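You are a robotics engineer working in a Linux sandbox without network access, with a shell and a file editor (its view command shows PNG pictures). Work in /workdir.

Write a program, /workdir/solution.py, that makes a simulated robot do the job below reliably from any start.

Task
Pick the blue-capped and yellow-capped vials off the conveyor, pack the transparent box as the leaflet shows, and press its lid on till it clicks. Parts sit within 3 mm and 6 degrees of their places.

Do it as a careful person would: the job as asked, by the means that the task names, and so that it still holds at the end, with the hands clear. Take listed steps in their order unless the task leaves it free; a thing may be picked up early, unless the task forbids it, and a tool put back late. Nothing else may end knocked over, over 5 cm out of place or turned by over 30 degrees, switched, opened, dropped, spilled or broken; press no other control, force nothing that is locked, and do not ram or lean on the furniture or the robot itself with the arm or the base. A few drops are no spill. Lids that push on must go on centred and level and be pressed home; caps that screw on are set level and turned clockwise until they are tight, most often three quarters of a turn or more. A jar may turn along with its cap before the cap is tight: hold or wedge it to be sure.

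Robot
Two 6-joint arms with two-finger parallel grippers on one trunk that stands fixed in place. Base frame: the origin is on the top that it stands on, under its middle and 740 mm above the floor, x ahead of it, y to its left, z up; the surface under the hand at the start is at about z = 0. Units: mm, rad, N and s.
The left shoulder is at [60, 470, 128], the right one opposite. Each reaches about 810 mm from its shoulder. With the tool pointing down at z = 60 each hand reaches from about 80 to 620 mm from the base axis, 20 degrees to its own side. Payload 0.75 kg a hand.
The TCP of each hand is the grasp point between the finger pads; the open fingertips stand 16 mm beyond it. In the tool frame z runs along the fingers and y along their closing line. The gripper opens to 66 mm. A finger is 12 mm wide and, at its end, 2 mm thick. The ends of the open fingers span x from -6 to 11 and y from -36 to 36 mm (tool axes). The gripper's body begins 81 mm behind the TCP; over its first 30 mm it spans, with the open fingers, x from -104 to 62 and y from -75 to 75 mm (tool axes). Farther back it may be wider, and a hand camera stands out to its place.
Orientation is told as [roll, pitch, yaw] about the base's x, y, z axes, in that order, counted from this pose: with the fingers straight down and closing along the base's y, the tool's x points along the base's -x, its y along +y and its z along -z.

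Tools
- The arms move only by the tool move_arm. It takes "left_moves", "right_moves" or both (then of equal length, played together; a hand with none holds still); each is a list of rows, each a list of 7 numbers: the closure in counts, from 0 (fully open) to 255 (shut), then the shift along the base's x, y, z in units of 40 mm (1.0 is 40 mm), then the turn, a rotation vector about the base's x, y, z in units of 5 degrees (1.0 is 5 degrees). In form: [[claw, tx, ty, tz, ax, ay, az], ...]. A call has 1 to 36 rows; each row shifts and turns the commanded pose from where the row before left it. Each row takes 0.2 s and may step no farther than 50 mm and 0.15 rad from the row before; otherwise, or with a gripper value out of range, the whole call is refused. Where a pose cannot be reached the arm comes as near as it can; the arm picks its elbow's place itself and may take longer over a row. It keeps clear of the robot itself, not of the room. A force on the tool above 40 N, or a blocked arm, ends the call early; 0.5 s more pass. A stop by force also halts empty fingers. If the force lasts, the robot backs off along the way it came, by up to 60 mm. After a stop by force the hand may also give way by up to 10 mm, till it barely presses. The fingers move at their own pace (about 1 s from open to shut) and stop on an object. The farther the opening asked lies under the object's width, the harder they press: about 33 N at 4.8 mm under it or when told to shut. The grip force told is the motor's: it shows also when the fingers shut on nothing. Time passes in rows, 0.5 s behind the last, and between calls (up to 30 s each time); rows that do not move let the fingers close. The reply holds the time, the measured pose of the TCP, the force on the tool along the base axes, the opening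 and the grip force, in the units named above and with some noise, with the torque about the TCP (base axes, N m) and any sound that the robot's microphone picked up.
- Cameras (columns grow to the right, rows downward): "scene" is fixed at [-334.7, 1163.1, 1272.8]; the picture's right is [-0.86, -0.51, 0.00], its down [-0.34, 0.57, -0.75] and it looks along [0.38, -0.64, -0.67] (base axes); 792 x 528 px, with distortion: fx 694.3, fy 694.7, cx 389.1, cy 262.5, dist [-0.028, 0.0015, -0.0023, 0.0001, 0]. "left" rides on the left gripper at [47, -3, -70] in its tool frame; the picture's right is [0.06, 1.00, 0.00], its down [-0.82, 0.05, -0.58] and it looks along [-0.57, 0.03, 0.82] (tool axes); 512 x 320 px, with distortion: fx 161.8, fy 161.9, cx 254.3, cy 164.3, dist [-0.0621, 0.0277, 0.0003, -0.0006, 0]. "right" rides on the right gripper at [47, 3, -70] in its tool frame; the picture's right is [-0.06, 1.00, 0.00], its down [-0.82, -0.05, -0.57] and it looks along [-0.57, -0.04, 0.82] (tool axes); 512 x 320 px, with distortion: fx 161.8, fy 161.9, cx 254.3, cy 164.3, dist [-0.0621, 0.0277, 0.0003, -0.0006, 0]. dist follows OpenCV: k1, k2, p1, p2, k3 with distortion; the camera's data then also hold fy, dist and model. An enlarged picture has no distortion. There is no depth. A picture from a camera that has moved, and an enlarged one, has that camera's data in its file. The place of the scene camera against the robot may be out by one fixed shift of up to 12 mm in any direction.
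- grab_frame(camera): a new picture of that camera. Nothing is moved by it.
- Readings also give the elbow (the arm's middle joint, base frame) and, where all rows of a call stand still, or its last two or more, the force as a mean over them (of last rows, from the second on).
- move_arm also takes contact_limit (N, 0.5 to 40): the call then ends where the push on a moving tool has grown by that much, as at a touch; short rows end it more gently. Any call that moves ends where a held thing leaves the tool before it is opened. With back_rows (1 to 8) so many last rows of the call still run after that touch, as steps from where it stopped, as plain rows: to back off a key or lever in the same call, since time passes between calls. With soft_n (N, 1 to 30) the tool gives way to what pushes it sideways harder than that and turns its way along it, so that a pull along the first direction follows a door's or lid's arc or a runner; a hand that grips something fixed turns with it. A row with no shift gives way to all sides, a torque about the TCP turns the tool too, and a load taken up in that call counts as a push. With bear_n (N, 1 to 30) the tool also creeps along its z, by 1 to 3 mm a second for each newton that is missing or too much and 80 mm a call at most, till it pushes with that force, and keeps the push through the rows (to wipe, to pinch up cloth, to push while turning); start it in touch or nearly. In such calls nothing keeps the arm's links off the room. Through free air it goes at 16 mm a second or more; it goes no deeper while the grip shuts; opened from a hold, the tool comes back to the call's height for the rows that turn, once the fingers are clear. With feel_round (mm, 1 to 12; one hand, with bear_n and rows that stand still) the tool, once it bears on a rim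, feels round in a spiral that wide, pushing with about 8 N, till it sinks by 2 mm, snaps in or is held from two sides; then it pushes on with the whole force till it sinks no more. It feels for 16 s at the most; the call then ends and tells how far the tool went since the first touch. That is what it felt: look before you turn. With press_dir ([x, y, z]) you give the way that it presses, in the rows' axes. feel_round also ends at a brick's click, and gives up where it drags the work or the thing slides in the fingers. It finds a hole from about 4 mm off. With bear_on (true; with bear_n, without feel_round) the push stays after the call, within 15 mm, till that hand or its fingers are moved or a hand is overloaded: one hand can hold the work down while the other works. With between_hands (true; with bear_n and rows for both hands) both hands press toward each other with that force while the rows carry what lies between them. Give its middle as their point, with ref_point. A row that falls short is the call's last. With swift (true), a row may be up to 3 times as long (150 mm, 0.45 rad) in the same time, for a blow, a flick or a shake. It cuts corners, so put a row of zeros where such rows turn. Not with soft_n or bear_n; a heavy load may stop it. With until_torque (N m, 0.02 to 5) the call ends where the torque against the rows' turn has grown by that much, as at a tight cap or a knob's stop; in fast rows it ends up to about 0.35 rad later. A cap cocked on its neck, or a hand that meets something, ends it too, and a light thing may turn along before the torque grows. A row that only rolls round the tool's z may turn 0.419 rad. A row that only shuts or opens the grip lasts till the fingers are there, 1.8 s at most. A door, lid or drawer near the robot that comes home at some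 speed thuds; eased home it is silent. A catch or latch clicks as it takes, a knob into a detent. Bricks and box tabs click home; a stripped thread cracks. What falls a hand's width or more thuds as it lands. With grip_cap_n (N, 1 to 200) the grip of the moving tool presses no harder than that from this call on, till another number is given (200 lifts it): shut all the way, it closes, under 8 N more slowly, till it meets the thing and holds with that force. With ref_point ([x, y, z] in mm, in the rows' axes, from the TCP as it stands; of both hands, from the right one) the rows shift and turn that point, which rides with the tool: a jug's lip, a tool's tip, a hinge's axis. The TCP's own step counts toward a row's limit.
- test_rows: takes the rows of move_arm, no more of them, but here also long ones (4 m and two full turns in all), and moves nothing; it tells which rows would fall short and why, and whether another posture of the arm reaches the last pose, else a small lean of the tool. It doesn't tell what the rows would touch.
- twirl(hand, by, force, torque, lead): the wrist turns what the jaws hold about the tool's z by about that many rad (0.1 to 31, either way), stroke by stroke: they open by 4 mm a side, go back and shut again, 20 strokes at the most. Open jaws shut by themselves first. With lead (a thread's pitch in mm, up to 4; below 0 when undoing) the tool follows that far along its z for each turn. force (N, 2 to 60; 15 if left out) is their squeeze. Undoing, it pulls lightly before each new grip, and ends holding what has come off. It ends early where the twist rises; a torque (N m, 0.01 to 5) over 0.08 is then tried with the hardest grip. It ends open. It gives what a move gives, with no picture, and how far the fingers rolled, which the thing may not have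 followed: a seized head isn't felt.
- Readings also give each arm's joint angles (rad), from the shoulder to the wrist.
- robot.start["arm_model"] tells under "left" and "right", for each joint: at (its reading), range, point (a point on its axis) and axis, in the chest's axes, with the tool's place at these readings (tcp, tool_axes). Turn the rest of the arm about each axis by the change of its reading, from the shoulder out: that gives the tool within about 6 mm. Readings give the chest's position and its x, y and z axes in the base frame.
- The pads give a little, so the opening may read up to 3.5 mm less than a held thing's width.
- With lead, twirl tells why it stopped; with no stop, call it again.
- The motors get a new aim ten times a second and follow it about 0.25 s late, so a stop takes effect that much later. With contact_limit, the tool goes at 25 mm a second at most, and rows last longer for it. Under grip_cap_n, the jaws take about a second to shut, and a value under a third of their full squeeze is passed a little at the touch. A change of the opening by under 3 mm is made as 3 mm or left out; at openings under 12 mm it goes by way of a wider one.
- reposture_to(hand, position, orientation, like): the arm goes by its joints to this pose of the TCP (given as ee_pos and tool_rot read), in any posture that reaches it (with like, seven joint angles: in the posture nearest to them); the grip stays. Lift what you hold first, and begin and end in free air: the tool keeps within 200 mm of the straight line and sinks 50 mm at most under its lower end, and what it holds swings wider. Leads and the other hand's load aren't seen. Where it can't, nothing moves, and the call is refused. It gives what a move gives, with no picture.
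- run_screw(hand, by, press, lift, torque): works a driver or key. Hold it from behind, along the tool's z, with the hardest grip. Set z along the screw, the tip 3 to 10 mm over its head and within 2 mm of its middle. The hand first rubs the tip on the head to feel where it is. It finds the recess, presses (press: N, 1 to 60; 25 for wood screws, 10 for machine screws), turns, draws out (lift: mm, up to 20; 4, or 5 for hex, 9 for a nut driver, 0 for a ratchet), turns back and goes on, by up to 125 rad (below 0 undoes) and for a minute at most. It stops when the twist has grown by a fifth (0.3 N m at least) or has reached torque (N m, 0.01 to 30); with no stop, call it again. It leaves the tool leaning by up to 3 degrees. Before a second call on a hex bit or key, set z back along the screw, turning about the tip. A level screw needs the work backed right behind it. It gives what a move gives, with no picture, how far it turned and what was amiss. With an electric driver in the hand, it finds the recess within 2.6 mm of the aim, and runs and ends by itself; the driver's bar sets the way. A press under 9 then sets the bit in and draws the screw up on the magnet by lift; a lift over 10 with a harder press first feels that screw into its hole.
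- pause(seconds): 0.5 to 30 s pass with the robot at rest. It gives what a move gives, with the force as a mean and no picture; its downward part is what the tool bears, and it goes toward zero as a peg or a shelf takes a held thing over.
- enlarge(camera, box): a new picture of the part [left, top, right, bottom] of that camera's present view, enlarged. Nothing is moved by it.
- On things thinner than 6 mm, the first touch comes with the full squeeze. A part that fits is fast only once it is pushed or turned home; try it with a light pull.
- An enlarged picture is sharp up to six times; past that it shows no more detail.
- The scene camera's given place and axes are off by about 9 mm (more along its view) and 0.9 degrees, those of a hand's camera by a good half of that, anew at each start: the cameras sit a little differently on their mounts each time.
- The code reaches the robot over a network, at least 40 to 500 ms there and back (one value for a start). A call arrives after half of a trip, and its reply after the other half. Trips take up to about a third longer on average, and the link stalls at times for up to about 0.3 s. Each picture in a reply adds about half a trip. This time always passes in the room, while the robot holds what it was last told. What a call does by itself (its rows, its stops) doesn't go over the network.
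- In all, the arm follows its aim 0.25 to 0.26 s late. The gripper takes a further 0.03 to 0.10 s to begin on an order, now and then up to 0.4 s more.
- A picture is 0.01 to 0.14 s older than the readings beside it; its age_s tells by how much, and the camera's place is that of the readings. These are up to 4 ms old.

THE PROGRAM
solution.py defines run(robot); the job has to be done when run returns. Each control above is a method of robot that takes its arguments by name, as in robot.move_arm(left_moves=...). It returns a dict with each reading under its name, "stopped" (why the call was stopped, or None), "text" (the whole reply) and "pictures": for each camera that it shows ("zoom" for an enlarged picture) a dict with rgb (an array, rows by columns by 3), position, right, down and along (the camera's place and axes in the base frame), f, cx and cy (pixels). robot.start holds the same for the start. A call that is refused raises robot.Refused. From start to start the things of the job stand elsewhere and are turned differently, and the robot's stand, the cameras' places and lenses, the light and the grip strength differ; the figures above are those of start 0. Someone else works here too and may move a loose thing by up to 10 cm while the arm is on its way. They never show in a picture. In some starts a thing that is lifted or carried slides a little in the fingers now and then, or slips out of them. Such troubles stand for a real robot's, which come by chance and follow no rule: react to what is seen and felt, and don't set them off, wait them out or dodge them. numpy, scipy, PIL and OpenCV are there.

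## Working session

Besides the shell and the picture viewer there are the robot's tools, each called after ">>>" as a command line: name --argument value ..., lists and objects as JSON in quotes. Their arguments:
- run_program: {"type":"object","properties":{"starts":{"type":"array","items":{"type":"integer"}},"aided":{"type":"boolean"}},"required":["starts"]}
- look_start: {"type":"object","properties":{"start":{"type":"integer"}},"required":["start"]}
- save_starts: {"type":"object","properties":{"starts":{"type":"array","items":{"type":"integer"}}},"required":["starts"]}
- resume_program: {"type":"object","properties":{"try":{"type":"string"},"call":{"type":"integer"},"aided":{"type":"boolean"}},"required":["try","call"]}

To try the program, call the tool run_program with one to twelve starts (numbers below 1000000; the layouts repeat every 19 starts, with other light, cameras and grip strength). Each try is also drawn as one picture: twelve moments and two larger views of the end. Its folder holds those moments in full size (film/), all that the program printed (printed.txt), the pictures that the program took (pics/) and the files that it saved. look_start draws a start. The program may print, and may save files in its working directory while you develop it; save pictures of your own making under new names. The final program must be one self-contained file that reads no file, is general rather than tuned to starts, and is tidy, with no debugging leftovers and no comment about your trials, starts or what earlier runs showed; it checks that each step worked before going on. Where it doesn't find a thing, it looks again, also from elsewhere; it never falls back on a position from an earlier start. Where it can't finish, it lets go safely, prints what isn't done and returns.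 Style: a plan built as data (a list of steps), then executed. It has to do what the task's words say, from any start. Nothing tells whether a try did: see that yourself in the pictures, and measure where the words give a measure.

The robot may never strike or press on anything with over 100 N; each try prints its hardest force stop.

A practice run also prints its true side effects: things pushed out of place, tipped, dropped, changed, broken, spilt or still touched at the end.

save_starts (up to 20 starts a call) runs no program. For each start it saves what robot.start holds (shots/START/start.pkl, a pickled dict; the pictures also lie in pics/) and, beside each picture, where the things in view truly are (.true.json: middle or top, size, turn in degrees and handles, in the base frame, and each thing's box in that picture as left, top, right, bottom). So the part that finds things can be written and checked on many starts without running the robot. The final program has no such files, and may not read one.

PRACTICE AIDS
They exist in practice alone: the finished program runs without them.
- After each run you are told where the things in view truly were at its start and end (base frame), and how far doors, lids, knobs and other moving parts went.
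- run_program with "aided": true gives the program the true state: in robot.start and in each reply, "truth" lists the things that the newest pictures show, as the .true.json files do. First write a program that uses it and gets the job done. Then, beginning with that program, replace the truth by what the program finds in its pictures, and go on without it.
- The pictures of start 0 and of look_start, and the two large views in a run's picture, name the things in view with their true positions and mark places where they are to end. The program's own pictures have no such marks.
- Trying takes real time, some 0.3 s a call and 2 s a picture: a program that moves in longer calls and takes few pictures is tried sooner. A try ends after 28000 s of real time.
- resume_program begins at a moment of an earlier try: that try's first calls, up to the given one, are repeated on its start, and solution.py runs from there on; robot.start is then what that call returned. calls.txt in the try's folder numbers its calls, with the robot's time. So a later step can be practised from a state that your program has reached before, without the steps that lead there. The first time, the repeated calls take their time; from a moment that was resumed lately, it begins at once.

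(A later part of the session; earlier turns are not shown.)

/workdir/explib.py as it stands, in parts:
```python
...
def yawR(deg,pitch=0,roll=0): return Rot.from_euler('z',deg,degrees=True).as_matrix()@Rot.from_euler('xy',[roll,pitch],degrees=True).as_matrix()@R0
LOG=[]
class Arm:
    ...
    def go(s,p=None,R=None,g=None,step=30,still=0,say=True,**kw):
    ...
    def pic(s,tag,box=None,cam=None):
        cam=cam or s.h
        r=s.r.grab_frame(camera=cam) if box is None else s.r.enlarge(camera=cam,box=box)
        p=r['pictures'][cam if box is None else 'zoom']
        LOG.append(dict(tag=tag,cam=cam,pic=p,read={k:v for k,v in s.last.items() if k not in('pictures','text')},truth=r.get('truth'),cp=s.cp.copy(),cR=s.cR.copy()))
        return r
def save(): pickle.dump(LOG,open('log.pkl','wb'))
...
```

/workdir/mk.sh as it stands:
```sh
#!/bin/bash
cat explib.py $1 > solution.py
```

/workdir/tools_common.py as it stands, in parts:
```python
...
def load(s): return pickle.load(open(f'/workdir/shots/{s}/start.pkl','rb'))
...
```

>>> run_program --starts '[18]' --aided true

```text
start 18: the program ran to its end; ended at 107 s after 66 calls; force stops 0; side effects: none; picture: runs/004_start18/film.png
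truly, at the start (base frame, mm): vial insert middle [127.0, 235.0, 19.0], turned -65.0 degrees; blue-capped sample vial middle [435.0, 325.0, 74.0], turned -102.0 degrees; blue-capped sample vial middle [436.0, 265.0, 74.0], turned -87.0 degrees; yellow-capped solvent vial middle [421.0, 383.0, 74.0], turned -111.0 degrees; blue-capped sample vial middle [432.0, 152.0, 74.0], turned -117.0 degrees; blue-capped sample vial middle [421.0, 82.0, 74.0], turned 57.0 degrees; yellow-capped solvent vial middle [429.0, 33.0, 74.0], turned -91.0 degrees; blue-capped sample vial middle [426.0, -26.0, 74.0], turned -84.0 degrees; blue-capped sample vial middle [434.0, -146.0, 74.0], turned -117.0 degrees; yellow-capped solvent vial middle [434.0, -207.0, 74.0], turned -138.0 degrees; blue-capped sample vial middle [428.0, -278.0, 74.0], turned -89.0 degrees; blue-capped sample vial middle [427.0, -325.0, 74.0], turned -108.0 degrees; yellow-capped solvent vial middle [428.0, -387.0, 74.0], turned -125.0 degrees; desiccant canister middle [297.0, -186.0, 16.0], turned 4.0 degrees; transparent lid middle [267.0, -340.0, 16.0], turned 151.0 degrees; red-capped sample vial middle [434.0, -84.0, 74.0], turned -134.0 degrees
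truly, at the end (base frame, mm): vial insert middle [127.0, 235.0, 19.0], turned -65.0 degrees; blue-capped sample vial middle [435.0, 325.0, 74.0], turned -102.0 degrees; yellow-capped solvent vial middle [421.0, 383.0, 74.0], turned -111.0 degrees; blue-capped sample vial middle [432.0, 152.0, 74.0], turned -117.0 degrees; blue-capped sample vial middle [421.0, 82.0, 74.0], turned 57.0 degrees; yellow-capped solvent vial middle [429.0, 33.0, 74.0], turned -91.0 degrees; blue-capped sample vial middle [426.0, -26.0, 74.0], turned -84.0 degrees; blue-capped sample vial middle [434.0, -146.0, 74.0], turned -117.0 degrees; yellow-capped solvent vial middle [434.0, -207.0, 74.0], turned -138.0 degrees; blue-capped sample vial middle [428.0, -278.0, 74.0], turned -89.0 degrees; blue-capped sample vial middle [427.0, -325.0, 74.0], turned -108.0 degrees; yellow-capped solvent vial middle [428.0, -387.0, 74.0], turned -125.0 degrees; desiccant canister middle [297.0, -186.0, 16.0], turned 4.0 degrees; transparent lid middle [267.0, -340.0, 16.0], turned 151.0 degrees; large transparent box middle [275.0, -25.0, 31.0], turned -90.0 degrees; red-capped sample vial middle [434.0, -84.0, 74.0], turned -134.0 degrees
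t 47.5 cmd [157. 237. 200.] err [-0.8 -0.3  1. ] rot [ 0.52 -0.29  0.12] F [ 4.3 -7.7  2.6] w 66.0
left t 49.1 cmd [157. 238. 200.] err [-0.8 -1.   0.9] rot [ 0.52 -0.29  0.12] F [ 2.9 -8.2  1.8] w 66.0
left t 50.8 cmd [157. 237. 200.] err [-0.8  0.2  0.8] rot [ 0.52 -0.29  0.12] F [ 1.5 -4.8  0.1] w 66.0
left t 52.5 cmd [157. 236. 200.] err [-0.9  1.4  0.9] rot [ 0.52 -0.29  0.12] F [ 1.1 -3.6 -0.5] w 66.0
left t 54.1 cmd [157. 235. 200.] err [-1.2  2.1  1.1] rot [ 0.52 -0.29  0.12] F [ 0.2  0.8 -3. ] w 66.0
left t 55.7 cmd [157. 235. 201.] err [-1.6  1.6  0.4] rot [ 0.4  -0.29  0.12] F [ 0.1  2.3 -4.7] w 66.0
left t 57.3 cmd [157. 235. 202.] err [-1.6  1.6 -0.2] rot [ 0.4  -0.29  0.12] F [-1.1  1.7 -3.6] w 66.0
left t 58.9 cmd [157. 235. 203.] err [-1.5  2.   0. ] rot [ 0.52 -0.29  0.12] F [-0.9  2.1 -6.2] w 66.0
left t 60.5 cmd [157. 235. 202.] err [-1.4  1.9  1.4] rot [ 0.4  -0.29  0.12] F [ 0.3 -0.7 -2.3] w 66.0
left t 62.1 cmd [157. 235. 201.] err [-1.3  1.8  2.4] rot [ 0.4  -0.29  0.12] F [-0.1 -1.  -0.4] w 66.0
left t 63.7 cmd [157. 235. 200.] err [-1.3  1.7  3.3] rot [ 0.29 -0.4   0.12] F [ 1.6 -2.7  2.6] w 66.0
left t 66.8 cmd [127. 235. 150.] err [0.  0.7 3.8] rot [ 0.16 -0.62 -0.19] F [ 1.6 -5.1  2.6] w 66.0
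left t 69.9 cmd [127. 235. 100.] err [-0.4  1.1  8. ] rot [-0.51 -0.81 -0.19] F [ 0.1 -1.   4.4] w 66.0
left t 72.7 cmd [127. 235.  70.] err [-1.5  0.9  6.3] rot [-0.51 -0.81 -0.19] F [-0.1 -0.2  5.2] w 66.0
left t 75.4 cmd [127. 235. 200.] err [-1.9  0.8 -4.9] rot [ 1.22 -0.45 -0.18] F [ 1.1 -1.5 -5.8] w 66.0
left t 79.2 cmd [280.  10. 200.] err [-3.4  2.2 -0.1] rot [ 0.11 -0.4   0.11] F [-1.9  4.3  0.2] w 66.0
left t 82.4 cmd [280.  10. 120.] err [-2.9  2.5 -6.2] rot [ 0.63 -0.17  0.12] F [ 3.7 -9.7  2.6] w 66.0
left t 85.5 cmd [280.  10. 160.] err [ -1.9   1.8 -10.3] rot [0.92 0.   0.11] F [-4.1  7.2 -5. ] w 66.0
left t 87.5 cmd [429.  33. 160.] err [-19.1  -0.7  -0.1] rot [-0.23 -0.52  0.17] F [-7.4  8.2 -2.8] w 66.0
left t 90.4 cmd [429.  33. 130.] err [-19.1   0.  -22.1] rot [1.6  0.98 0.22] F [ 16.  -20.2   3.7] w 66.0
left t 94.4 cmd [350. 200. 200.] err [-16.5  -2.   -8.5] rot [0.4  0.4  0.11] F [ 8.4 -9.4  1.5] w 0.0
left t 98.5 cmd [350. 200. 200.] err [-16.4  -1.6  -8.9] rot [0.52 0.17 0.11] F [ 3.6 -4.4  3.2] w 27.0
right t 101.9 cmd [ 267. -340.  150.] err [-1.2 -2.3 12.2] rot [ 1.2  -0.52  0.01] F [1.2 0.1 4.7] w 66.0
right t 105.6 cmd [ 267. -340.   80.] err [-0.3 -0.5  9.8] rot [ 0.53 -0.94  0.18] F [ 1.1 -0.1  5.6] w 66.0
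```

```bash
cd /workdir; cat runs/004_start18/printed.txt | head -30; ls runs/004_start18; cat > view.py <<'E'
import pickle,sys,numpy as np,cv2
def sheet(ims,cols=3,out='tmp/v.png',labels=None):
    h=max(i.shape[0] for i in ims); w=max(i.shape[1] for i in ims)
    rows=(len(ims)+cols-1)//cols
    S=np.zeros((rows*h,cols*w,3),np.uint8)
    for k,i in enumerate(ims):
        y,x=k//cols*h,k%cols*w
        S[y:y+i.shape[0],x:x+i.shape[1]]=i if i.ndim==3 else i[:,:,None]
        if labels: cv2.putText(S,str(labels[k]),(x+3,y+14),0,0.45,(255,255,0),1)
    cv2.imwrite(out,S[:,:,::-1])
if __name__=='__main__':
    L=pickle.load(open(sys.argv[1]+'/log.pkl','rb'))
    idx=eval(sys.argv[2]) if len(sys.argv)>2 else range(len(L))
    sheet([L[i]['pic']['rgb'] for i in idx],int(sys.argv[3]) if len(sys.argv)>3 else 3,labels=[f"{i} {L[i]['tag']}" for i in idx])
E
python3 view.py runs/004_start18 "range(0,12)"; cp tmp/v.png tmp/v1.png; python3 view.py runs/004_start18 "range(12,23)"; python3 -c "
import pickle
L=pickle.load(open('runs/004_start18/log.pkl','rb'))
for l in L:
    for t in l['truth']:
        if 'box' in t['name']: print(l['tag'],t)
"
```

```text
left t 1.5 cmd [311.4 168.5 265.6] err [ 0.4  0.  -0.6] rot [-0.11 -0.11  0.  ] F [ 4.4 -5.2  5.6] w 66.0
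left t 3.1 cmd [311.4 168.5 265.6] err [ 0.3  0.1 -0.8] rot [-0.   -0.11 -0.  ] F [ 3.7 -3.9  3.3] w 66.0
left t 6.9 cmd [311.4 168.5 265.6] err [-0.2  0.1 -1.3] rot [-0.   -0.11 -0.  ] F [ 2.7 -3.8  2.4] w 66.0
right t 10.0 cmd [ 250. -400.  250.] err [0.3 0.7 6.1] rot [ 0.52 -0.   -0.11] F [6.5 3.  4.7] w 66.0
left t 12.2 cmd [157. 235. 200.] err [ 0.4 -0.7  1.2] rot [ 0.8   0.11 -0.  ] F [ 3.8 -7.9  4.1] w 66.0
left t 13.4 cmd [157. 235. 200.] err [-0.6  0.2  0.6] rot [ 0.69 -0.11  0.12] F [ 3.1 -6.1  3. ] w 66.0
left t 15.2 cmd [157. 235. 200.] err [-0.7  0.4  0.4] rot [ 0.69 -0.11  0.12] F [ 2.8 -6.   1.9] w 66.0
left t 18.0 cmd [157. 235. 200.] err [-0.8  0.6  0.3] rot [ 0.69 -0.11  0.12] F [ 2.6 -5.9  2. ] w 66.0
left t 22.8 cmd [157. 235. 200.] err [-0.8  0.7  0.3] rot [ 0.69 -0.11  0.12] F [ 2.5 -4.   1.6] w 66.0
left t 31.6 cmd [157. 235. 200.] err [-0.9  0.9  0.6] rot [ 0.52 -0.17  0.  ] F [ 1.4 -3.6 -0.5] w 66.0
left t 33.2 cmd [158. 235. 200.] err [-1.8  0.9  0.7] rot [ 0.52 -0.17  0.  ] F [ 0.4 -3.4 -1. ] w 66.0
left t 34.8 cmd [159. 235. 200.] err [-2.2  1.2  1.1] rot [ 0.52 -0.17  0.12] F [-0.3 -3.6 -0.7] w 66.0
left t 36.4 cmd [160. 235. 200.] err [-2.5  1.5  1.1] rot [ 0.52 -0.29  0.12] F [-0.5  0.6 -2.1] w 66.0
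left t 38.0 cmd [161. 235. 200.] err [-2.5  1.8  1.5] rot [ 0.4  -0.29  0.17] F [-0.3 -0.5 -0.1] w 66.0
left t 39.6 cmd [160. 235. 200.] err [-1.4  1.7  1.6] rot [ 0.4  -0.29  0.17] F [-0.7  0.3 -2.2] w 66.0
left t 41.2 cmd [159. 235. 200.] err [-0.4  1.7  1.8] rot [ 0.4  -0.29  0.17] F [ 1.9 -1.6  0.9] w 66.0
left t 42.7 cmd [158. 235. 200.] err [-0.8  1.   1.5] rot [ 0.4  -0.29  0.12] F [ 1.1 -1.6  0.7] w 66.0
left t 44.3 cmd [157. 235. 200.] err [-0.3  0.9  1.4] rot [ 0.4  -0.29  0.12] F [ 2.4 -5.2  1.5] w 66.0
left t 45.9 cmd [157. 236. 200.] err [-0.5 -0.1  1.5] rot [ 0.4  -0.29  0.12] F [ 2.1 -3.6  1.4] w 66.0
left t 47.5 cmd [157. 237. 200.] err [-0.8 -0.3  1. ] rot [ 0.52 -0.29  0.12] F [ 4.3 -7.7  2.6] w 66.0
left t 49.1 cmd [157. 238. 200.] err [-0.8 -1.   0.9] rot [ 0.52 -0.29  0.12] F [ 2.9 -8.2  1.8] w 66.0
left t 50.8 cmd [157. 237. 200.] err [-0.8  0.2  0.8] rot [ 0.52 -0.29  0.12] F [ 1.5 -4.8  0.1] w 66.0
left t 52.5 cmd [157. 236. 200.] err [-0.9  1.4  0.9] rot [ 0.52 -0.29  0.12] F [ 1.1 -3.6 -0.5] w 66.0
left t 54.1 cmd [157. 235. 200.] err [-1.2  2.1  1.1] rot [ 0.52 -0.29  0.12] F [ 0.2  0.8 -3. ] w 66.0
left t 55.7 cmd [157. 235. 201.] err [-1.6  1.6  0.4] rot [ 0.4  -0.29  0.12] F [ 0.1  2.3 -4.7] w 66.0
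left t 57.3 cmd [157. 235. 202.] err [-1.6  1.6 -0.2] rot [ 0.4  -0.29  0.12] F [-1.1  1.7 -3.6] w 66.0
left t 58.9 cmd [157. 235. 203.] err [-1.5  2.   0. ] rot [ 0.52 -0.29  0.12] F [-0.9  2.1 -6.2] w 66.0
left t 60.5 cmd [157. 235. 202.] err [-1.4  1.9  1.4] rot [ 0.4  -0.29  0.12] F [ 0.3 -0.7 -2.3] w 66.0
left t 62.1 cmd [157. 235. 201.] err [-1.3  1.8  2.4] rot [ 0.4  -0.29  0.12] F [-0.1 -1.  -0.4] w 66.0
left t 63.7 cmd [157. 235. 200.] err [-1.3  1.7  3.3] rot [ 0.29 -0.4   0.12] F [ 1.6 -2.7  2.6] w 66.0
calls.txt
film
film.png
log.pkl
pics
printed.txt
solution.py
ins {'name': 'large transparent box', 'centre': [275.0, -25.0, 31.0], 'size': [232.0, 142.0, 62.0], 'yaw': -90.0, 'tilt': 0, 'foot_top_z': [0.0, 62.0]}
ins {'name': 'large transparent box', 'centre': [275.0, -25.0, 31.0], 'size': [232.0, 142.0, 62.0], 'yaw': -90.0, 'tilt': 0, 'foot_top_z': [0.0, 62.0]}
insz {'name': 'large transparent box', 'centre': [275.0, -25.0, 31.0], 'size': [232.0, 142.0, 62.0], 'yaw': -90.0, 'tilt': 0, 'foot_top_z': [0.0, 62.0]}
ins {'name': 'large transparent box', 'centre': [275.0, -25.0, 31.0], 'size': [232.0, 142.0, 62.0], 'yaw': -90.0, 'tilt': 0, 'foot_top_z': [0.0, 62.0]}
insz {'name': 'large transparent box', 'centre': [275.0, -25.0, 31.0], 'size': [232.0, 142.0, 62.0], 'yaw': -90.0, 'tilt': 0, 'foot_top_z': [0.0, 62.0]}
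ins {'name': 'large transparent box', 'centre': [275.0, -25.0, 31.0], 'size': [232.0, 142.0, 62.0], 'yaw': -90.0, 'tilt': 0, 'foot_top_z': [0.0, 62.0]}
insz {'name': 'large transparent box', 'centre': [275.0, -25.0, 31.0], 'size': [232.0, 142.0, 62.0], 'yaw': -90.0, 'tilt': 0, 'foot_top_z': [0.0, 62.0]}
box {'name': 'large transparent box', 'centre': [275.0, -25.0, 31.0], 'size': [232.0, 142.0, 62.0], 'yaw': -90.0, 'tilt': 0, 'foot_top_z': [0.0, 62.0]}
boxz {'name': 'large transparent box', 'centre': [275.0, -25.0, 31.0], 'size': [232.0, 142.0, 62.0], 'yaw': -90.0, 'tilt': 0, 'foot_top_z': [0.0, 62.0]}
box {'name': 'large transparent box', 'centre': [275.0, -25.0, 31.0], 'size': [232.0, 142.0, 62.0], 'yaw': -90.0, 'tilt': 0, 'foot_top_z': [0.0, 62.0]}
boxz {'name': 'large transparent box', 'centre': [275.0, -25.0, 31.0], 'size': [232.0, 142.0, 62.0], 'yaw': -90.0, 'tilt': 0, 'foot_top_z': [0.0, 62.0]}
shut {'name': 'large transparent box', 'centre': [275.0, -25.0, 31.0], 'size': [232.0, 142.0, 62.0], 'yaw': -90.0, 'tilt': 0, 'foot_top_z': [0.0, 62.0]}
shutz {'name': 'large transparent box', 'centre': [275.0, -25.0, 31.0], 'size': [232.0, 142.0, 62.0], 'yaw': -90.0, 'tilt': 0, 'foot_top_z': [0.0, 62.0]}
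half {'name': 'large transparent box', 'centre': [275.0, -25.0, 31.0], 'size': [232.0, 142.0, 62.0], 'yaw': -90.0, 'tilt': 0, 'foot_top_z': [0.0, 62.0]}
halfz {'name': 'large transparent box', 'centre': [275.0, -25.0, 31.0], 'size': [232.0, 142.0, 62.0], 'yaw': -90.0, 'tilt': 0, 'foot_top_z': [0.0, 62.0]}
lid {'name': 'large transparent box', 'centre': [275.0, -25.0, 31.0], 'size': [232.0, 142.0, 62.0], 'yaw': -90.0, 'tilt': 0, 'foot_top_z': [0.0, 62.0]}
lidz {'name': 'large transparent box', 'centre': [275.0, -25.0, 31.0], 'size': [232.0, 142.0, 62.0], 'yaw': -90.0, 'tilt': 0, 'foot_top_z': [0.0, 62.0]}
lid {'name': 'large transparent box', 'centre': [275.0, -25.0, 31.0], 'size': [232.0, 142.0, 62.0], 'yaw': -90.0, 'tilt': 0, 'foot_top_z': [0.0, 62.0]}
lidz {'name': 'large transparent box', 'centre': [275.0, -25.0, 31.0], 'size': [232.0, 142.0, 62.0], 'yaw': -90.0, 'tilt': 0, 'foot_top_z': [0.0, 62.0]}
```

View /workdir/tmp/v1.png

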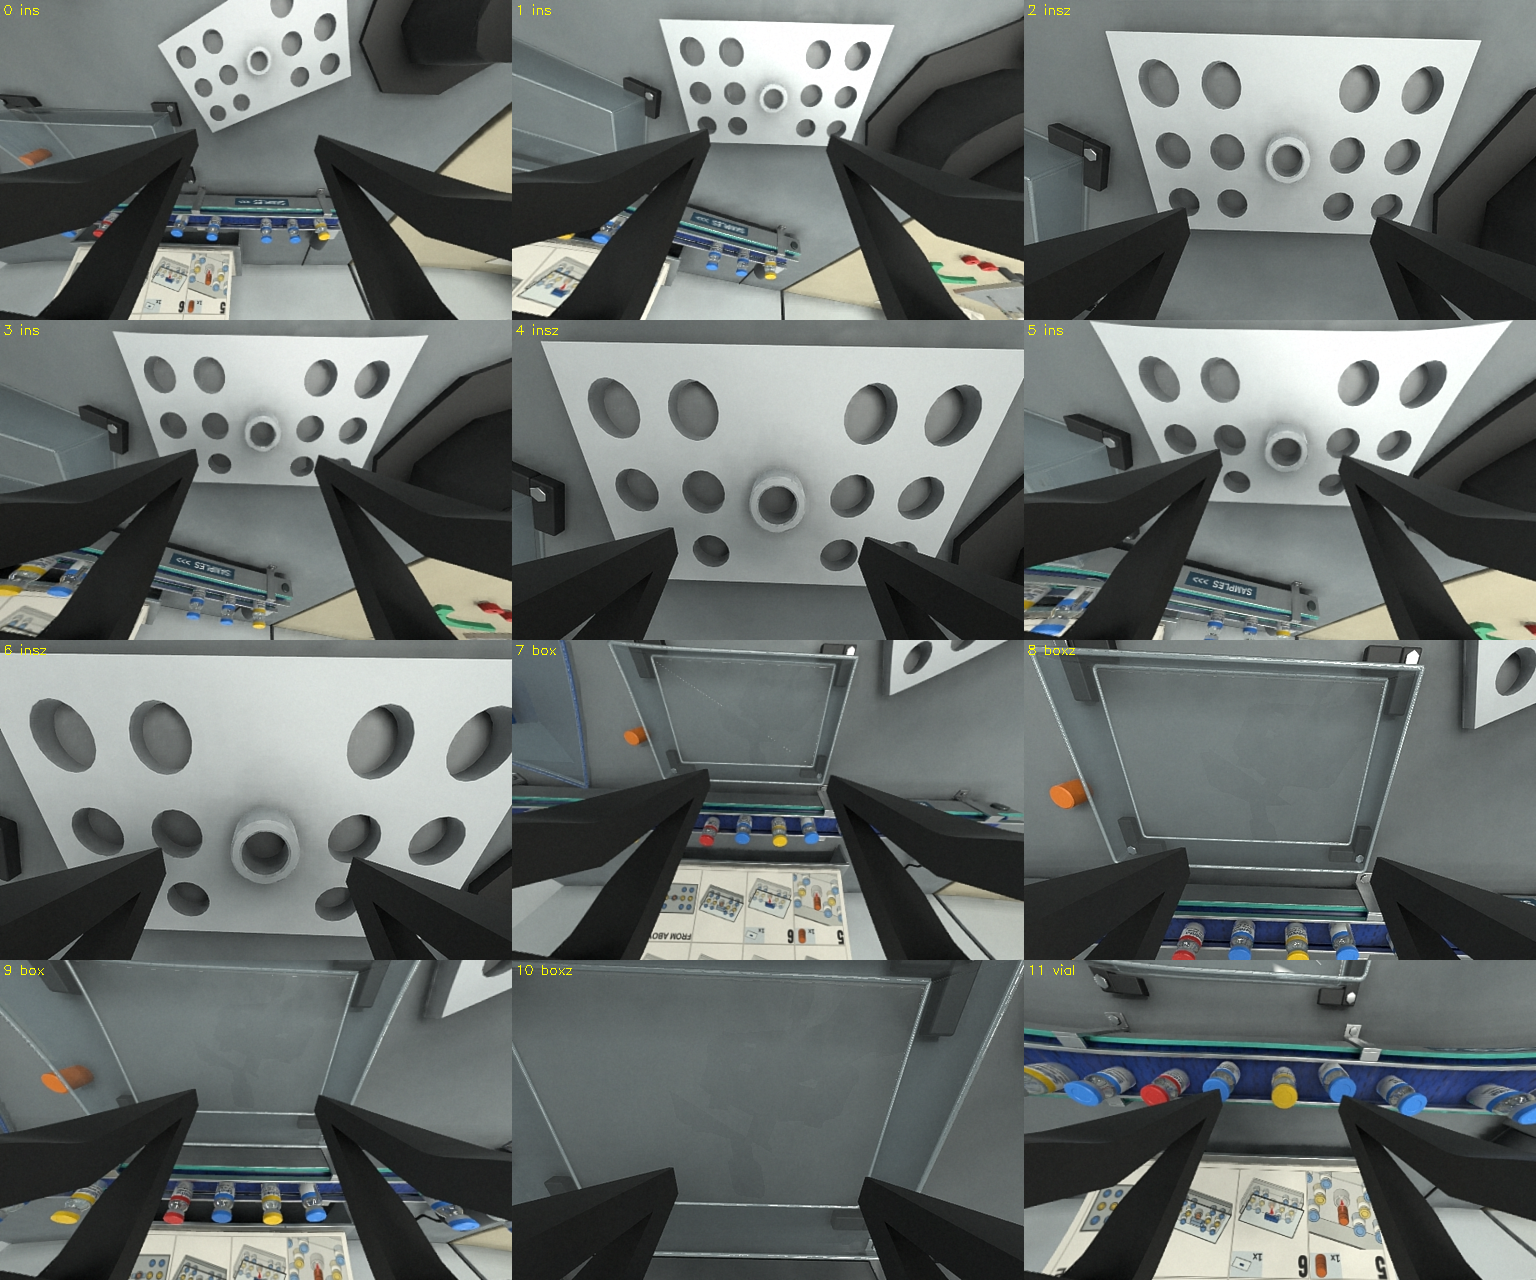

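View /workdir/tmp/v.png

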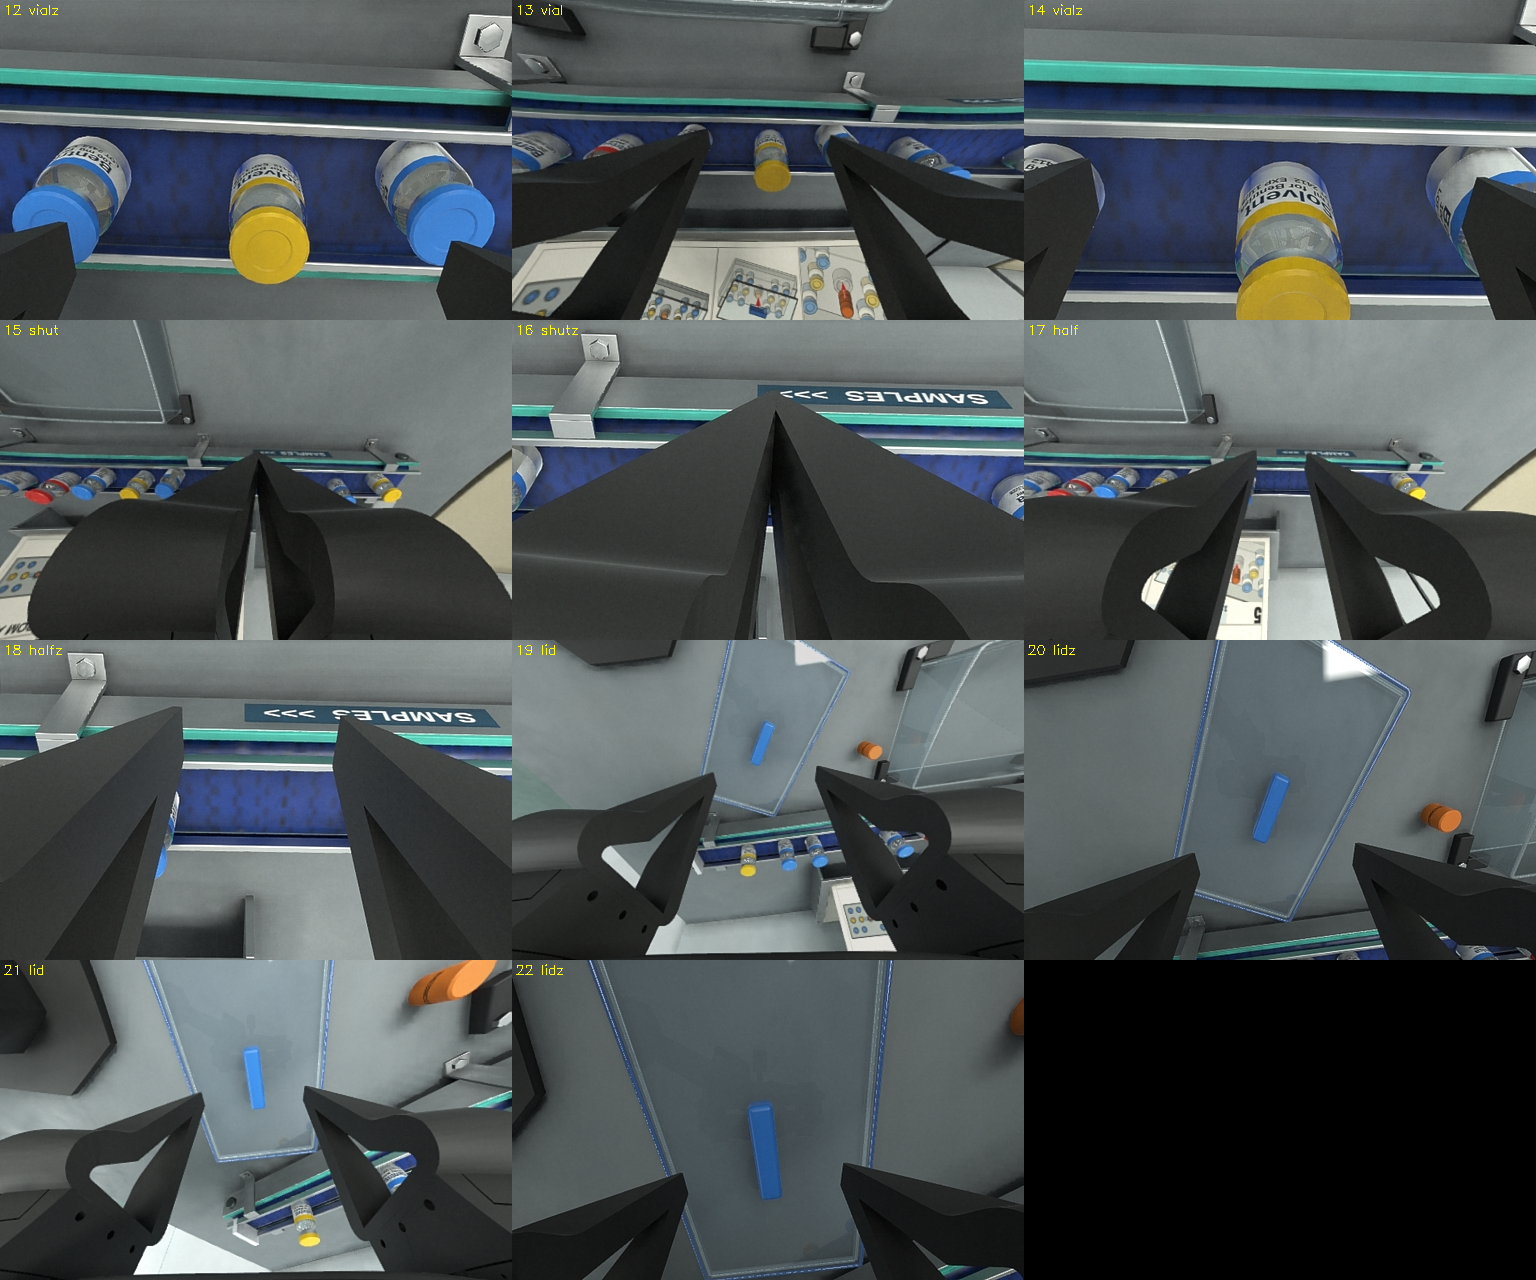

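```bash
cd /workdir; cat > geo.py <<'E'
import numpy as np, cv2, pickle
from scipy.spatial.transform import Rotation as Rot
from scipy.optimize import least_squares
from scipy.ndimage import map_coordinates, gaussian_filter
def T_(R=None,p=None):
    T=np.eye(4)
    if R is not None: T[:3,:3]=R
    if p is not None: T[:3,3]=p
    return T
def inv(T): return T_(T[:3,:3].T,-T[:3,:3].T@T[:3,3])
def app(T,P): return np.asarray(P)@T[:3,:3].T+T[:3,3]
def exp6(v): return T_(Rot.from_rotvec(v[3:6]).as_matrix(),v[:3])
def Rz(d): return Rot.from_euler('z',d,degrees=True).as_matrix()
def camT(p):
    R=np.array([p['right'],p['down'],p['along']]).T
    return T_(Rot.from_matrix(R).as_matrix(),p['position'])
def proj(p,P):
    P=np.asarray(P); x=P[...,0]/P[...,2]; y=P[...,1]/P[...,2]
    if 'dist' in p:
        k1,k2,p1,p2,k3=p['dist']; r2=x*x+y*y; s=1+k1*r2+k2*r2*r2+k3*r2**3
        x,y=x*s+2*p1*x*y+p2*(r2+2*x*x), y*s+p1*(r2+2*y*y)+2*p2*x*y
    return np.stack([p['f']*x+p['cx'],p.get('fy',p['f'])*y+p['cy']],-1)
def rays(p,uv):
    uv=np.asarray(uv,float).reshape(-1,1,2)
    K=np.array([[p['f'],0,p['cx']],[0,p.get('fy',p['f']),p['cy']],[0,0,1]])
    n=cv2.undistortPointsIter(uv,K,np.array(p.get('dist',np.zeros(5)),float),None,None,(3,30,1e-9)).reshape(-1,2)
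    return np.c_[n,np.ones(len(n))]
def circ(c,r,n=40):
    a=np.linspace(0,2*np.pi,n,endpoint=False); N=np.c_[np.cos(a),np.sin(a),0*a]
    return np.array(c)+r*N,N
def seg(a,b,N,n=30):
    t=np.linspace(0.03,0.97,n)[:,None]; return np.array(a)*(1-t)+np.array(b)*t,np.tile(N,(n,1)).astype(float)
def rect(a,b,z,n=30):
    S=[seg([-a,-b,z],[a,-b,z],[0,-1,0],n),seg([-a,b,z],[a,b,z],[0,1,0],n),seg([-a,-b,z],[-a,b,z],[-1,0,0],n),seg([a,-b,z],[a,b,z],[1,0,0],n)]
    return np.vstack([s[0] for s in S]),np.vstack([s[1] for s in S])
def normals(p,T,P,N):
    tan=np.cross(N,[0,0,1.])
    u=proj(p,app(T,P)); t=proj(p,app(T,P+0.1*tan))-u; t/=np.linalg.norm(t,axis=1)[:,None]
    n=np.c_[t[:,1],-t[:,0]]; o=proj(p,app(T,P+0.1*N))-u
    return u,n*np.sign((n*o).sum(1))[:,None]
def search(g,u,n,rng,pol,thr=4):
    s=np.arange(-rng,rng+.01,0.25)
    X=u[:,None]+s[None,:,None]*n[:,None]
    v=map_coordinates(g,[X[...,1],X[...,0]],order=1,mode='nearest')
    d=(v[:,4:]-v[:,:-4])*np.reshape(pol,(-1,1)); ss=s[2:-2]
    k=d.argmax(1); i=np.arange(len(u)); m=d[i,k]
    w=np.clip(d-0.6*m[:,None],0,None)*(np.abs(ss[None]-ss[k][:,None])<2.1)
    off=(w*ss).sum(1)/(w.sum(1)+1e-9)
    ok=(m>thr)&(k>0)&(k<len(ss)-1)&(u[:,0]>3)&(u[:,1]>3)&(u[:,0]<g.shape[1]-4)&(u[:,1]<g.shape[0]-4)
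    return u+off[:,None]*n,ok
def show(p,pts,out='tmp/v.png',s=2,cols=[(255,0,0),(0,255,0),(0,128,255),(255,255,0)]):
    im=cv2.resize(p['rgb'],None,fx=s,fy=s,interpolation=cv2.INTER_CUBIC)
    for q,c in zip(pts,cols):
        for x,y in np.reshape(q,(-1,2)):
            if abs(x)<1e4 and abs(y)<1e4: cv2.circle(im,(int(((x+.5)*s-.5)*16),int(((y+.5)*s-.5)*16)),16,c,-1,cv2.LINE_AA,4)
    if out: cv2.imwrite(out,im[:,:,::-1])
    return im
E
cat > g1.py <<'E'
from geo import *
from view import sheet
import json
L=pickle.load(open('runs/004_start18/log.pkl','rb'))
# hand-picked hole centres in picture 2 and its zoom relation
p=L[2]['pic']
uv=np.array([[135,83],[197,85],[335,88],[400,89],[148,151],[203,152],[323,155],[378,157],[208,204],[314,207]],float)
def holes(a,b,c,z): return np.array([[x,y,z] for y in(-c,0,c) for x in(b,a,-a,-b)])
H=holes(42,82,40,20)
obj=H[[0,1,2,3,4,5,6,7,9,10]]
r=rays(p,uv)
ok,rv,tv=cv2.solvePnP(obj.astype(float),r[:,:2].copy(),np.eye(3),None,flags=cv2.SOLVEPNP_IPPE)
T2=T_(cv2.Rodrigues(rv)[0],tv.ravel()); print(T2.round(2))
W=camT(p)@T2; print(W.round(3))
Ts={i:inv(camT(L[i]['pic']))@W for i in (1,2,3,4,5,6)}
def model(sh):
    a,b,c,r,hw,zb,rb,ri=sh; z=20
    S=[circ(h,r) for h in holes(a,b,c,z)]; pol=[np.ones(480)]
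    S.append(rect(111.5,hw,z)); pol.append(-np.ones(120))
    S.append(circ([0,0,zb],ri)); pol.append(np.ones(40))
    return np.vstack([s[0] for s in S]),np.vstack([s[1] for s in S]),np.concatenate(pol)
sh=np.array([42,82,40,13,66.5,38,14,10.])
G={i:gaussian_filter(L[i]['pic']['rgb'].mean(2),0.6) for i in Ts}
for it,rng in enumerate([14,14,12,10,8,5,3,3,2.5]):
    P,N,pol=model(sh); obs={}
    for i in Ts:
        u,n=normals(L[i]['pic'],Ts[i],P,N); e,ok=search(G[i],u,n,rng,pol); obs[i]=(e,n,ok)
    def res(x):
        P,_,_=model(x[:8]); out=[(x[:8]-sh)*(10 if it<2 else 0.01)]
        for k,i in enumerate(Ts):
            e,n,ok=obs[i]; out.append((((proj(L[i]['pic'],app(Ts[i]@exp6(x[8+6*k:14+6*k]),P))-e)*n).sum(1))[ok])
        return np.concatenate(out)
    s=least_squares(res,np.r_[sh,np.zeros(6*len(Ts))],loss='cauchy',f_scale=rng/6,x_scale='jac')
    sh=s.x[:8]
    for k,i in enumerate(Ts): Ts[i]=Ts[i]@exp6(s.x[8+6*k:14+6*k])
    print(sh.round(2),np.median(np.abs(s.fun)).round(3))
P,N,pol=model(sh)
ims=[]
for i in Ts:
    W=camT(L[i]['pic'])@Ts[i]; print(i,W[:3,3].round(1),Rot.from_matrix(W[:3,:3]).as_euler('zyx',degrees=True).round(2))
    ims.append(show(L[i]['pic'],[proj(L[i]['pic'],app(Ts[i],P))],None,s=1.5))
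sheet(ims,2)
pickle.dump(Ts,open('tmp/Ts.pkl','wb'))
E
python3 g1.py
```

```text
[[-1.0000e+00 -2.0000e-02 -1.0000e-02  7.8400e+00]
 [-2.0000e-02  7.4000e-01  6.7000e-01 -9.1080e+01]
 [-0.0000e+00  6.7000e-01 -7.4000e-01  1.9331e+02]
 [ 0.0000e+00  0.0000e+00  0.0000e+00  1.0000e+00]]
[[ 4.54000e-01  8.84000e-01  1.07000e-01  1.15449e+02]
 [-8.91000e-01  4.52000e-01  4.50000e-02  2.39209e+02]
 [-9.00000e-03 -1.16000e-01  9.93000e-01  1.33610e+01]
 [ 0.00000e+00  0.00000e+00  0.00000e+00  1.00000e+00]]
[45.16 86.21 41.05 12.68 66.57 39.3  14.   10.5 ] 0.199
[45.06 86.07 41.02 12.88 66.46 39.22 14.   10.61] 0.117
[45.04 86.04 41.01 12.87 66.44 39.03 14.   10.63] 0.112
[45.04 86.04 41.01 12.87 66.44 39.03 14.   10.63] 0.108
[45.04 86.05 41.01 12.87 66.44 39.03 14.   10.62] 0.105
[45.04 86.05 41.01 12.86 66.43 39.05 14.   10.61] 0.1
[45.04 86.05 41.01 12.86 66.43 39.05 14.   10.6 ] 0.099
[45.04 86.05 41.01 12.86 66.43 39.05 14.   10.6 ] 0.098
[45.04 86.05 41.01 12.86 66.43 39.05 14.   10.6 ] 0.098
1 [118.7 241.    3. ] [-63.     1.81   0.41]
2 [118.8 241.2   3.1] [-63.     1.71   0.55]
3 [120.5 241.    3.2] [-62.81   1.77   0.57]
4 [120.6 241.2   3.3] [-62.81   1.69   0.59]
5 [122.1 241.    3.2] [-62.66   1.59   0.62]
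6 [122.2 241.2   3.2] [-62.66   1.59   0.6 ]
```

View /workdir/tmp/v.png

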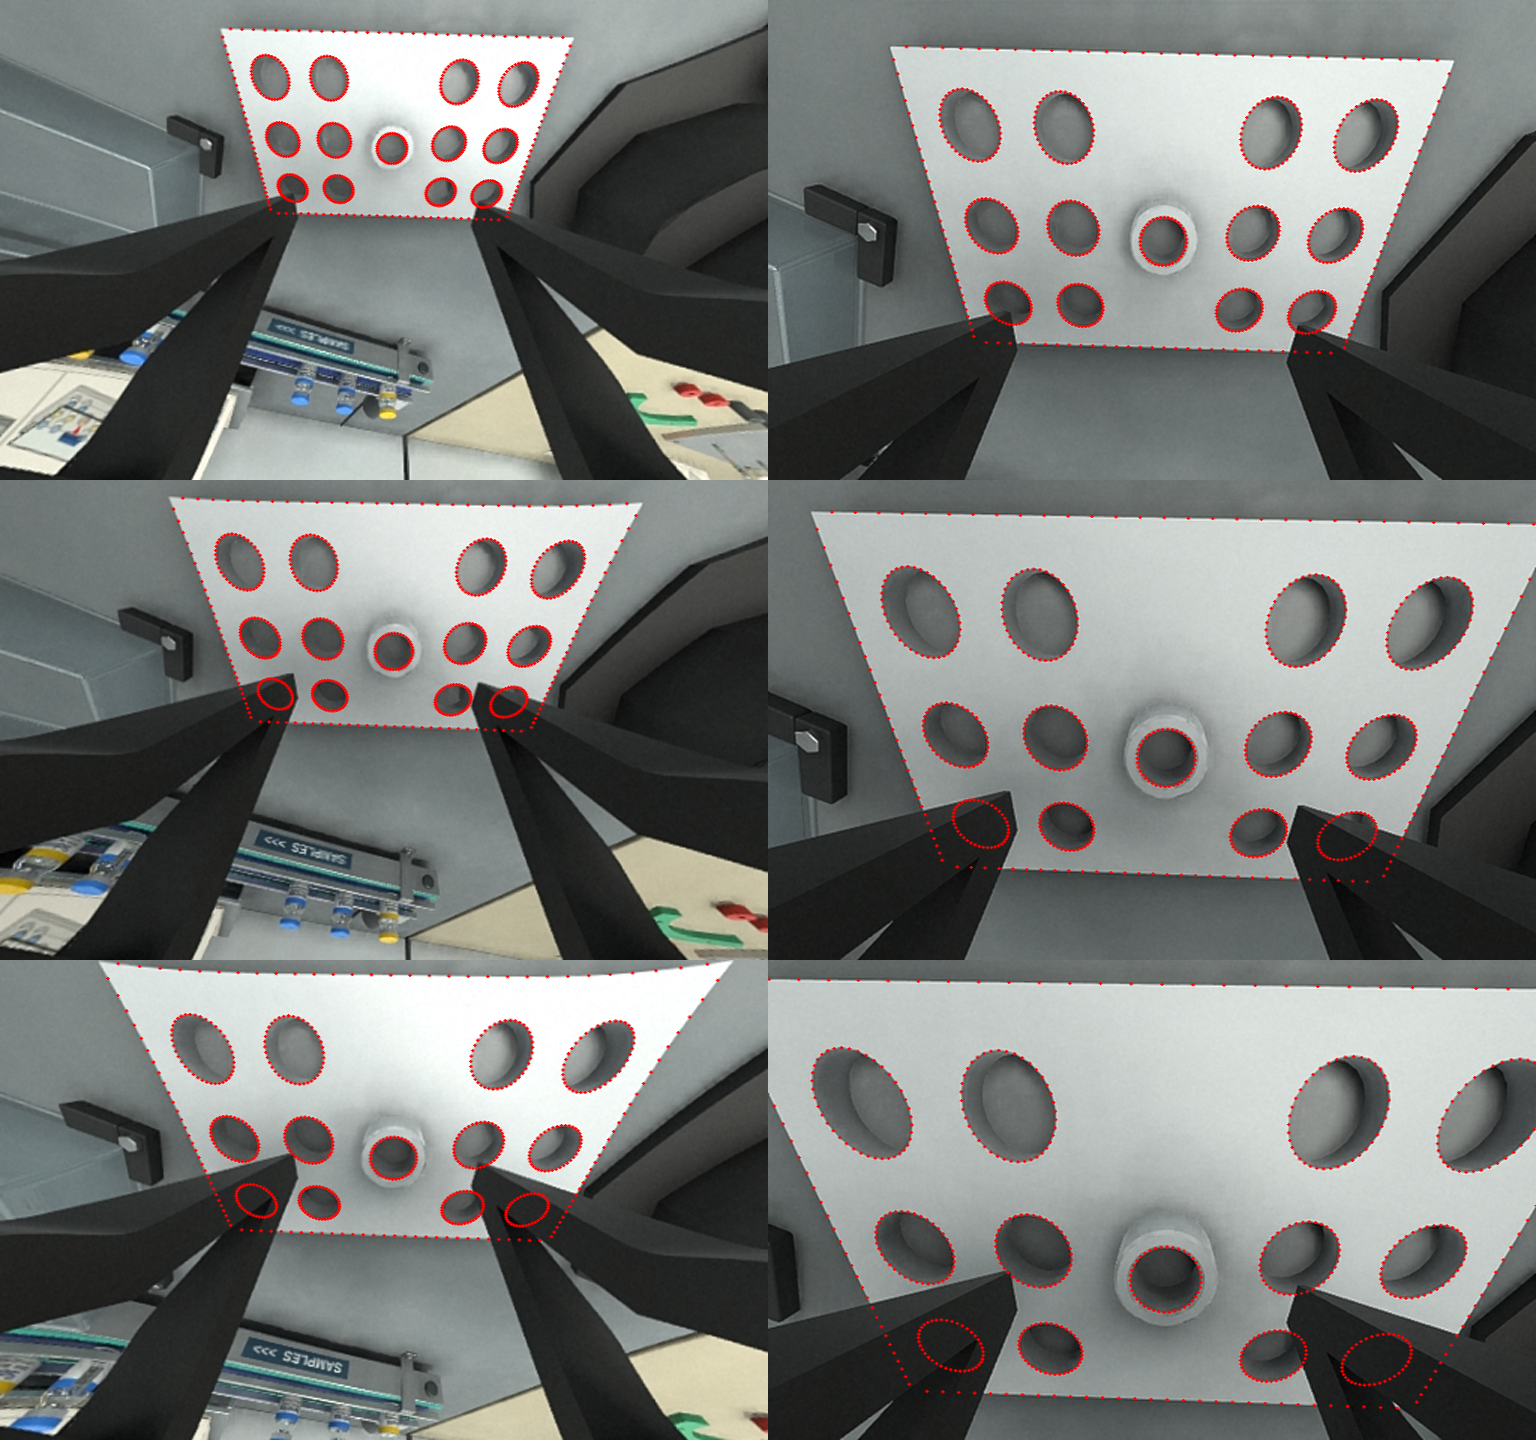

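```bash
cd /workdir; cat > e2.py <<'E'
def camT(p):
    return np.array([p['right'],p['down'],p['along']]),np.array(p['position'])
def zoom(A,tag,P,half,cam=None,ref=None):
    p=ref
    M,c=camT(p); v=M@(np.array(P)-c); u=v[:2]/v[2]*p['f']+[p['cx'],p['cy']]
    H,W=p['rgb'].shape[:2]; hh=half*H/W
    x=np.clip(u[0],half,W-half); y=np.clip(u[1],hh,H-hh)
    A.pic(tag,[int(x-half),int(y-hh),int(x+half),int(y+hh)],cam)
def run(robot):
    L=Arm(robot,'left'); R=Arm(robot,'right')
    L.go([250,350,250],yawR(0))
    R.go([250,-150,200],yawR(0,-15),still=5)
    R.pic('r'); ref=LOG[-1]['pic']
    zoom(R,'boxc',[346,-141,62],50,ref=ref)
    zoom(R,'boxb',[346,-141,0],50,ref=ref)
    zoom(R,'des',[297,-186,16],45,ref=ref)
    R.go([150,-340,50],yawR(0,-45),still=5)
    R.pic('r'); ref=LOG[-1]['pic']
    zoom(R,'handle',[267,-340,20],60,ref=ref)
    zoom(R,'lidedge',[200,-385,5],60,ref=ref)
    R.go([150,-340,150]); R.go([220,-186,150]); R.go([220,-186,50],still=5)
    R.pic('r'); ref=LOG[-1]['pic']
    zoom(R,'des',[297,-186,16],50,ref=ref)
    R.go([220,-186,150]); R.go([360,-207,150]); R.go([360,-207,95],yawR(0,-55),still=5)
    R.pic('r'); ref=LOG[-1]['pic']
    zoom(R,'vial',[434,-207,74],70,ref=ref)
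    R.go([300,-207,200]); R.go([250,-100,230],yawR(0),still=5)
    L.go([250,30,230],yawR(-90,-55),still=5)
    L.pic('l'); ref=LOG[-1]['pic']
    zoom(L,'fing',[250,-100,240],70,ref=ref)
    R.go(R=yawR(90),g=160,still=5)
    L.pic('l'); ref=LOG[-1]['pic']
    zoom(L,'fing',[250,-100,240],70,ref=ref)
    save()
E
./mk.sh e2.py
```

```text
(no output)
```

>>> run_program --starts '[18]'

```text
start 18: the program ran to its end; ended at 40 s after 28 calls; force stops 0; side effects: none; picture: runs/005_start18/film.png
truly, at the start (base frame, mm): vial insert middle [127.0, 235.0, 19.0], turned -65.0 degrees; blue-capped sample vial middle [435.0, 325.0, 74.0], turned -102.0 degrees; blue-capped sample vial middle [436.0, 265.0, 74.0], turned -87.0 degrees; yellow-capped solvent vial middle [421.0, 383.0, 74.0], turned -111.0 degrees; blue-capped sample vial middle [432.0, 152.0, 74.0], turned -117.0 degrees; blue-capped sample vial middle [421.0, 82.0, 74.0], turned 57.0 degrees; yellow-capped solvent vial middle [429.0, 33.0, 74.0], turned -91.0 degrees; blue-capped sample vial middle [426.0, -26.0, 74.0], turned -84.0 degrees; blue-capped sample vial middle [434.0, -146.0, 74.0], turned -117.0 degrees; yellow-capped solvent vial middle [434.0, -207.0, 74.0], turned -138.0 degrees; blue-capped sample vial middle [428.0, -278.0, 74.0], turned -89.0 degrees; blue-capped sample vial middle [427.0, -325.0, 74.0], turned -108.0 degrees; yellow-capped solvent vial middle [428.0, -387.0, 74.0], turned -125.0 degrees; desiccant canister middle [297.0, -186.0, 16.0], turned 4.0 degrees; transparent lid middle [267.0, -340.0, 16.0], turned 151.0 degrees; red-capped sample vial middle [434.0, -84.0, 74.0], turned -134.0 degrees
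truly, at the end (base frame, mm): vial insert middle [127.0, 235.0, 19.0], turned -65.0 degrees; blue-capped sample vial middle [435.0, 325.0, 74.0], turned -102.0 degrees; blue-capped sample vial middle [436.0, 265.0, 74.0], turned -87.0 degrees; yellow-capped solvent vial middle [421.0, 383.0, 74.0], turned -111.0 degrees; blue-capped sample vial middle [432.0, 152.0, 74.0], turned -117.0 degrees; blue-capped sample vial middle [421.0, 82.0, 74.0], turned 57.0 degrees; yellow-capped solvent vial middle [429.0, 33.0, 74.0], turned -91.0 degrees; blue-capped sample vial middle [426.0, -26.0, 74.0], turned -84.0 degrees; blue-capped sample vial middle [434.0, -146.0, 74.0], turned -117.0 degrees; yellow-capped solvent vial middle [434.0, -207.0, 74.0], turned -138.0 degrees; blue-capped sample vial middle [428.0, -278.0, 74.0], turned -89.0 degrees; blue-capped sample vial middle [427.0, -325.0, 74.0], turned -108.0 degrees; yellow-capped solvent vial middle [428.0, -387.0, 74.0], turned -125.0 degrees; desiccant canister middle [297.0, -186.0, 16.0], turned 4.0 degrees; transparent lid middle [267.0, -340.0, 16.0], turned 151.0 degrees; large transparent box middle [275.0, -25.0, 31.0], turned -90.0 degrees
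left t 2.1 cmd [250. 350. 250.] err [ 2.2 -2.3  2.8] rot [-0.29  0.11  0.11] F [ 5.8 -4.3  4.6] w 66.0
right t 4.7 cmd [ 250. -150.  200.] err [ 1.4 -0.6 -3.6] rot [-0.89  0.5   0.34] F [5.  8.2 3.2] w 66.0
right t 9.0 cmd [ 150. -340.   50.] err [ 9.1 22.  24.4] rot [0.35 2.72 1.16] F [-0.8 14.   2.3] w 65.2
right t 11.9 cmd [ 150. -340.  150.] err [10.6 15.9 16.2] rot [-0.48  2.31  0.59] F [ 1.9  1.4 -6.7] w 66.0
right t 13.9 cmd [ 220. -186.  150.] err [ 8.2 13.4 17.3] rot [-0.1   2.94  0.44] F [-1.9 -9.3 -1.8] w 66.0
right t 16.5 cmd [ 220. -186.   50.] err [10.3 19.2 23.2] rot [0.58 2.72 0.67] F [-0.3  2.2  4.1] w 66.0
right t 18.9 cmd [ 220. -186.  150.] err [ 9.6 16.3  9.5] rot [-1.33  2.87  0.67] F [ 1.1  0.1 -6.9] w 66.0
right t 20.6 cmd [ 360. -207.  150.] err [ 7.  14.6 16.5] rot [-0.19  3.12  0.53] F [-5.9 -7.8 -0.9] w 66.0
right t 22.8 cmd [ 360. -207.   95.] err [11.3 16.2 23.2] rot [0.55 2.69 0.45] F [1.9 1.2 4.2] w 66.0
right t 25.5 cmd [ 300. -207.  200.] err [12.7 18.3  7.2] rot [-1.37  3.35  0.54] F [ 0.5 -0.8 -6.1] w 66.0
right t 28.9 cmd [ 250. -100.  230.] err [ 9.7 17.4 18.2] rot [ 0.11  2.69 -0.  ] F [ -5.8 -10.3  -6.5] w 66.0
left t 33.7 cmd [250.  30. 230.] err [-1.4  3.8  0.8] rot [-0.01  0.99 -0.73] F [-4.4  7.2 -1.3] w 66.0
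right t 39.1 cmd [ 250. -100.  230.] err [12.4 17.2 17.5] rot [-3.09  1.38 -0.14] F [-2.2 -3.6 -0.2] w 24.5
```

```bash
cd /workdir; python3 view.py runs/005_start18 "range(len(L))"
```

```text
(no output)
```

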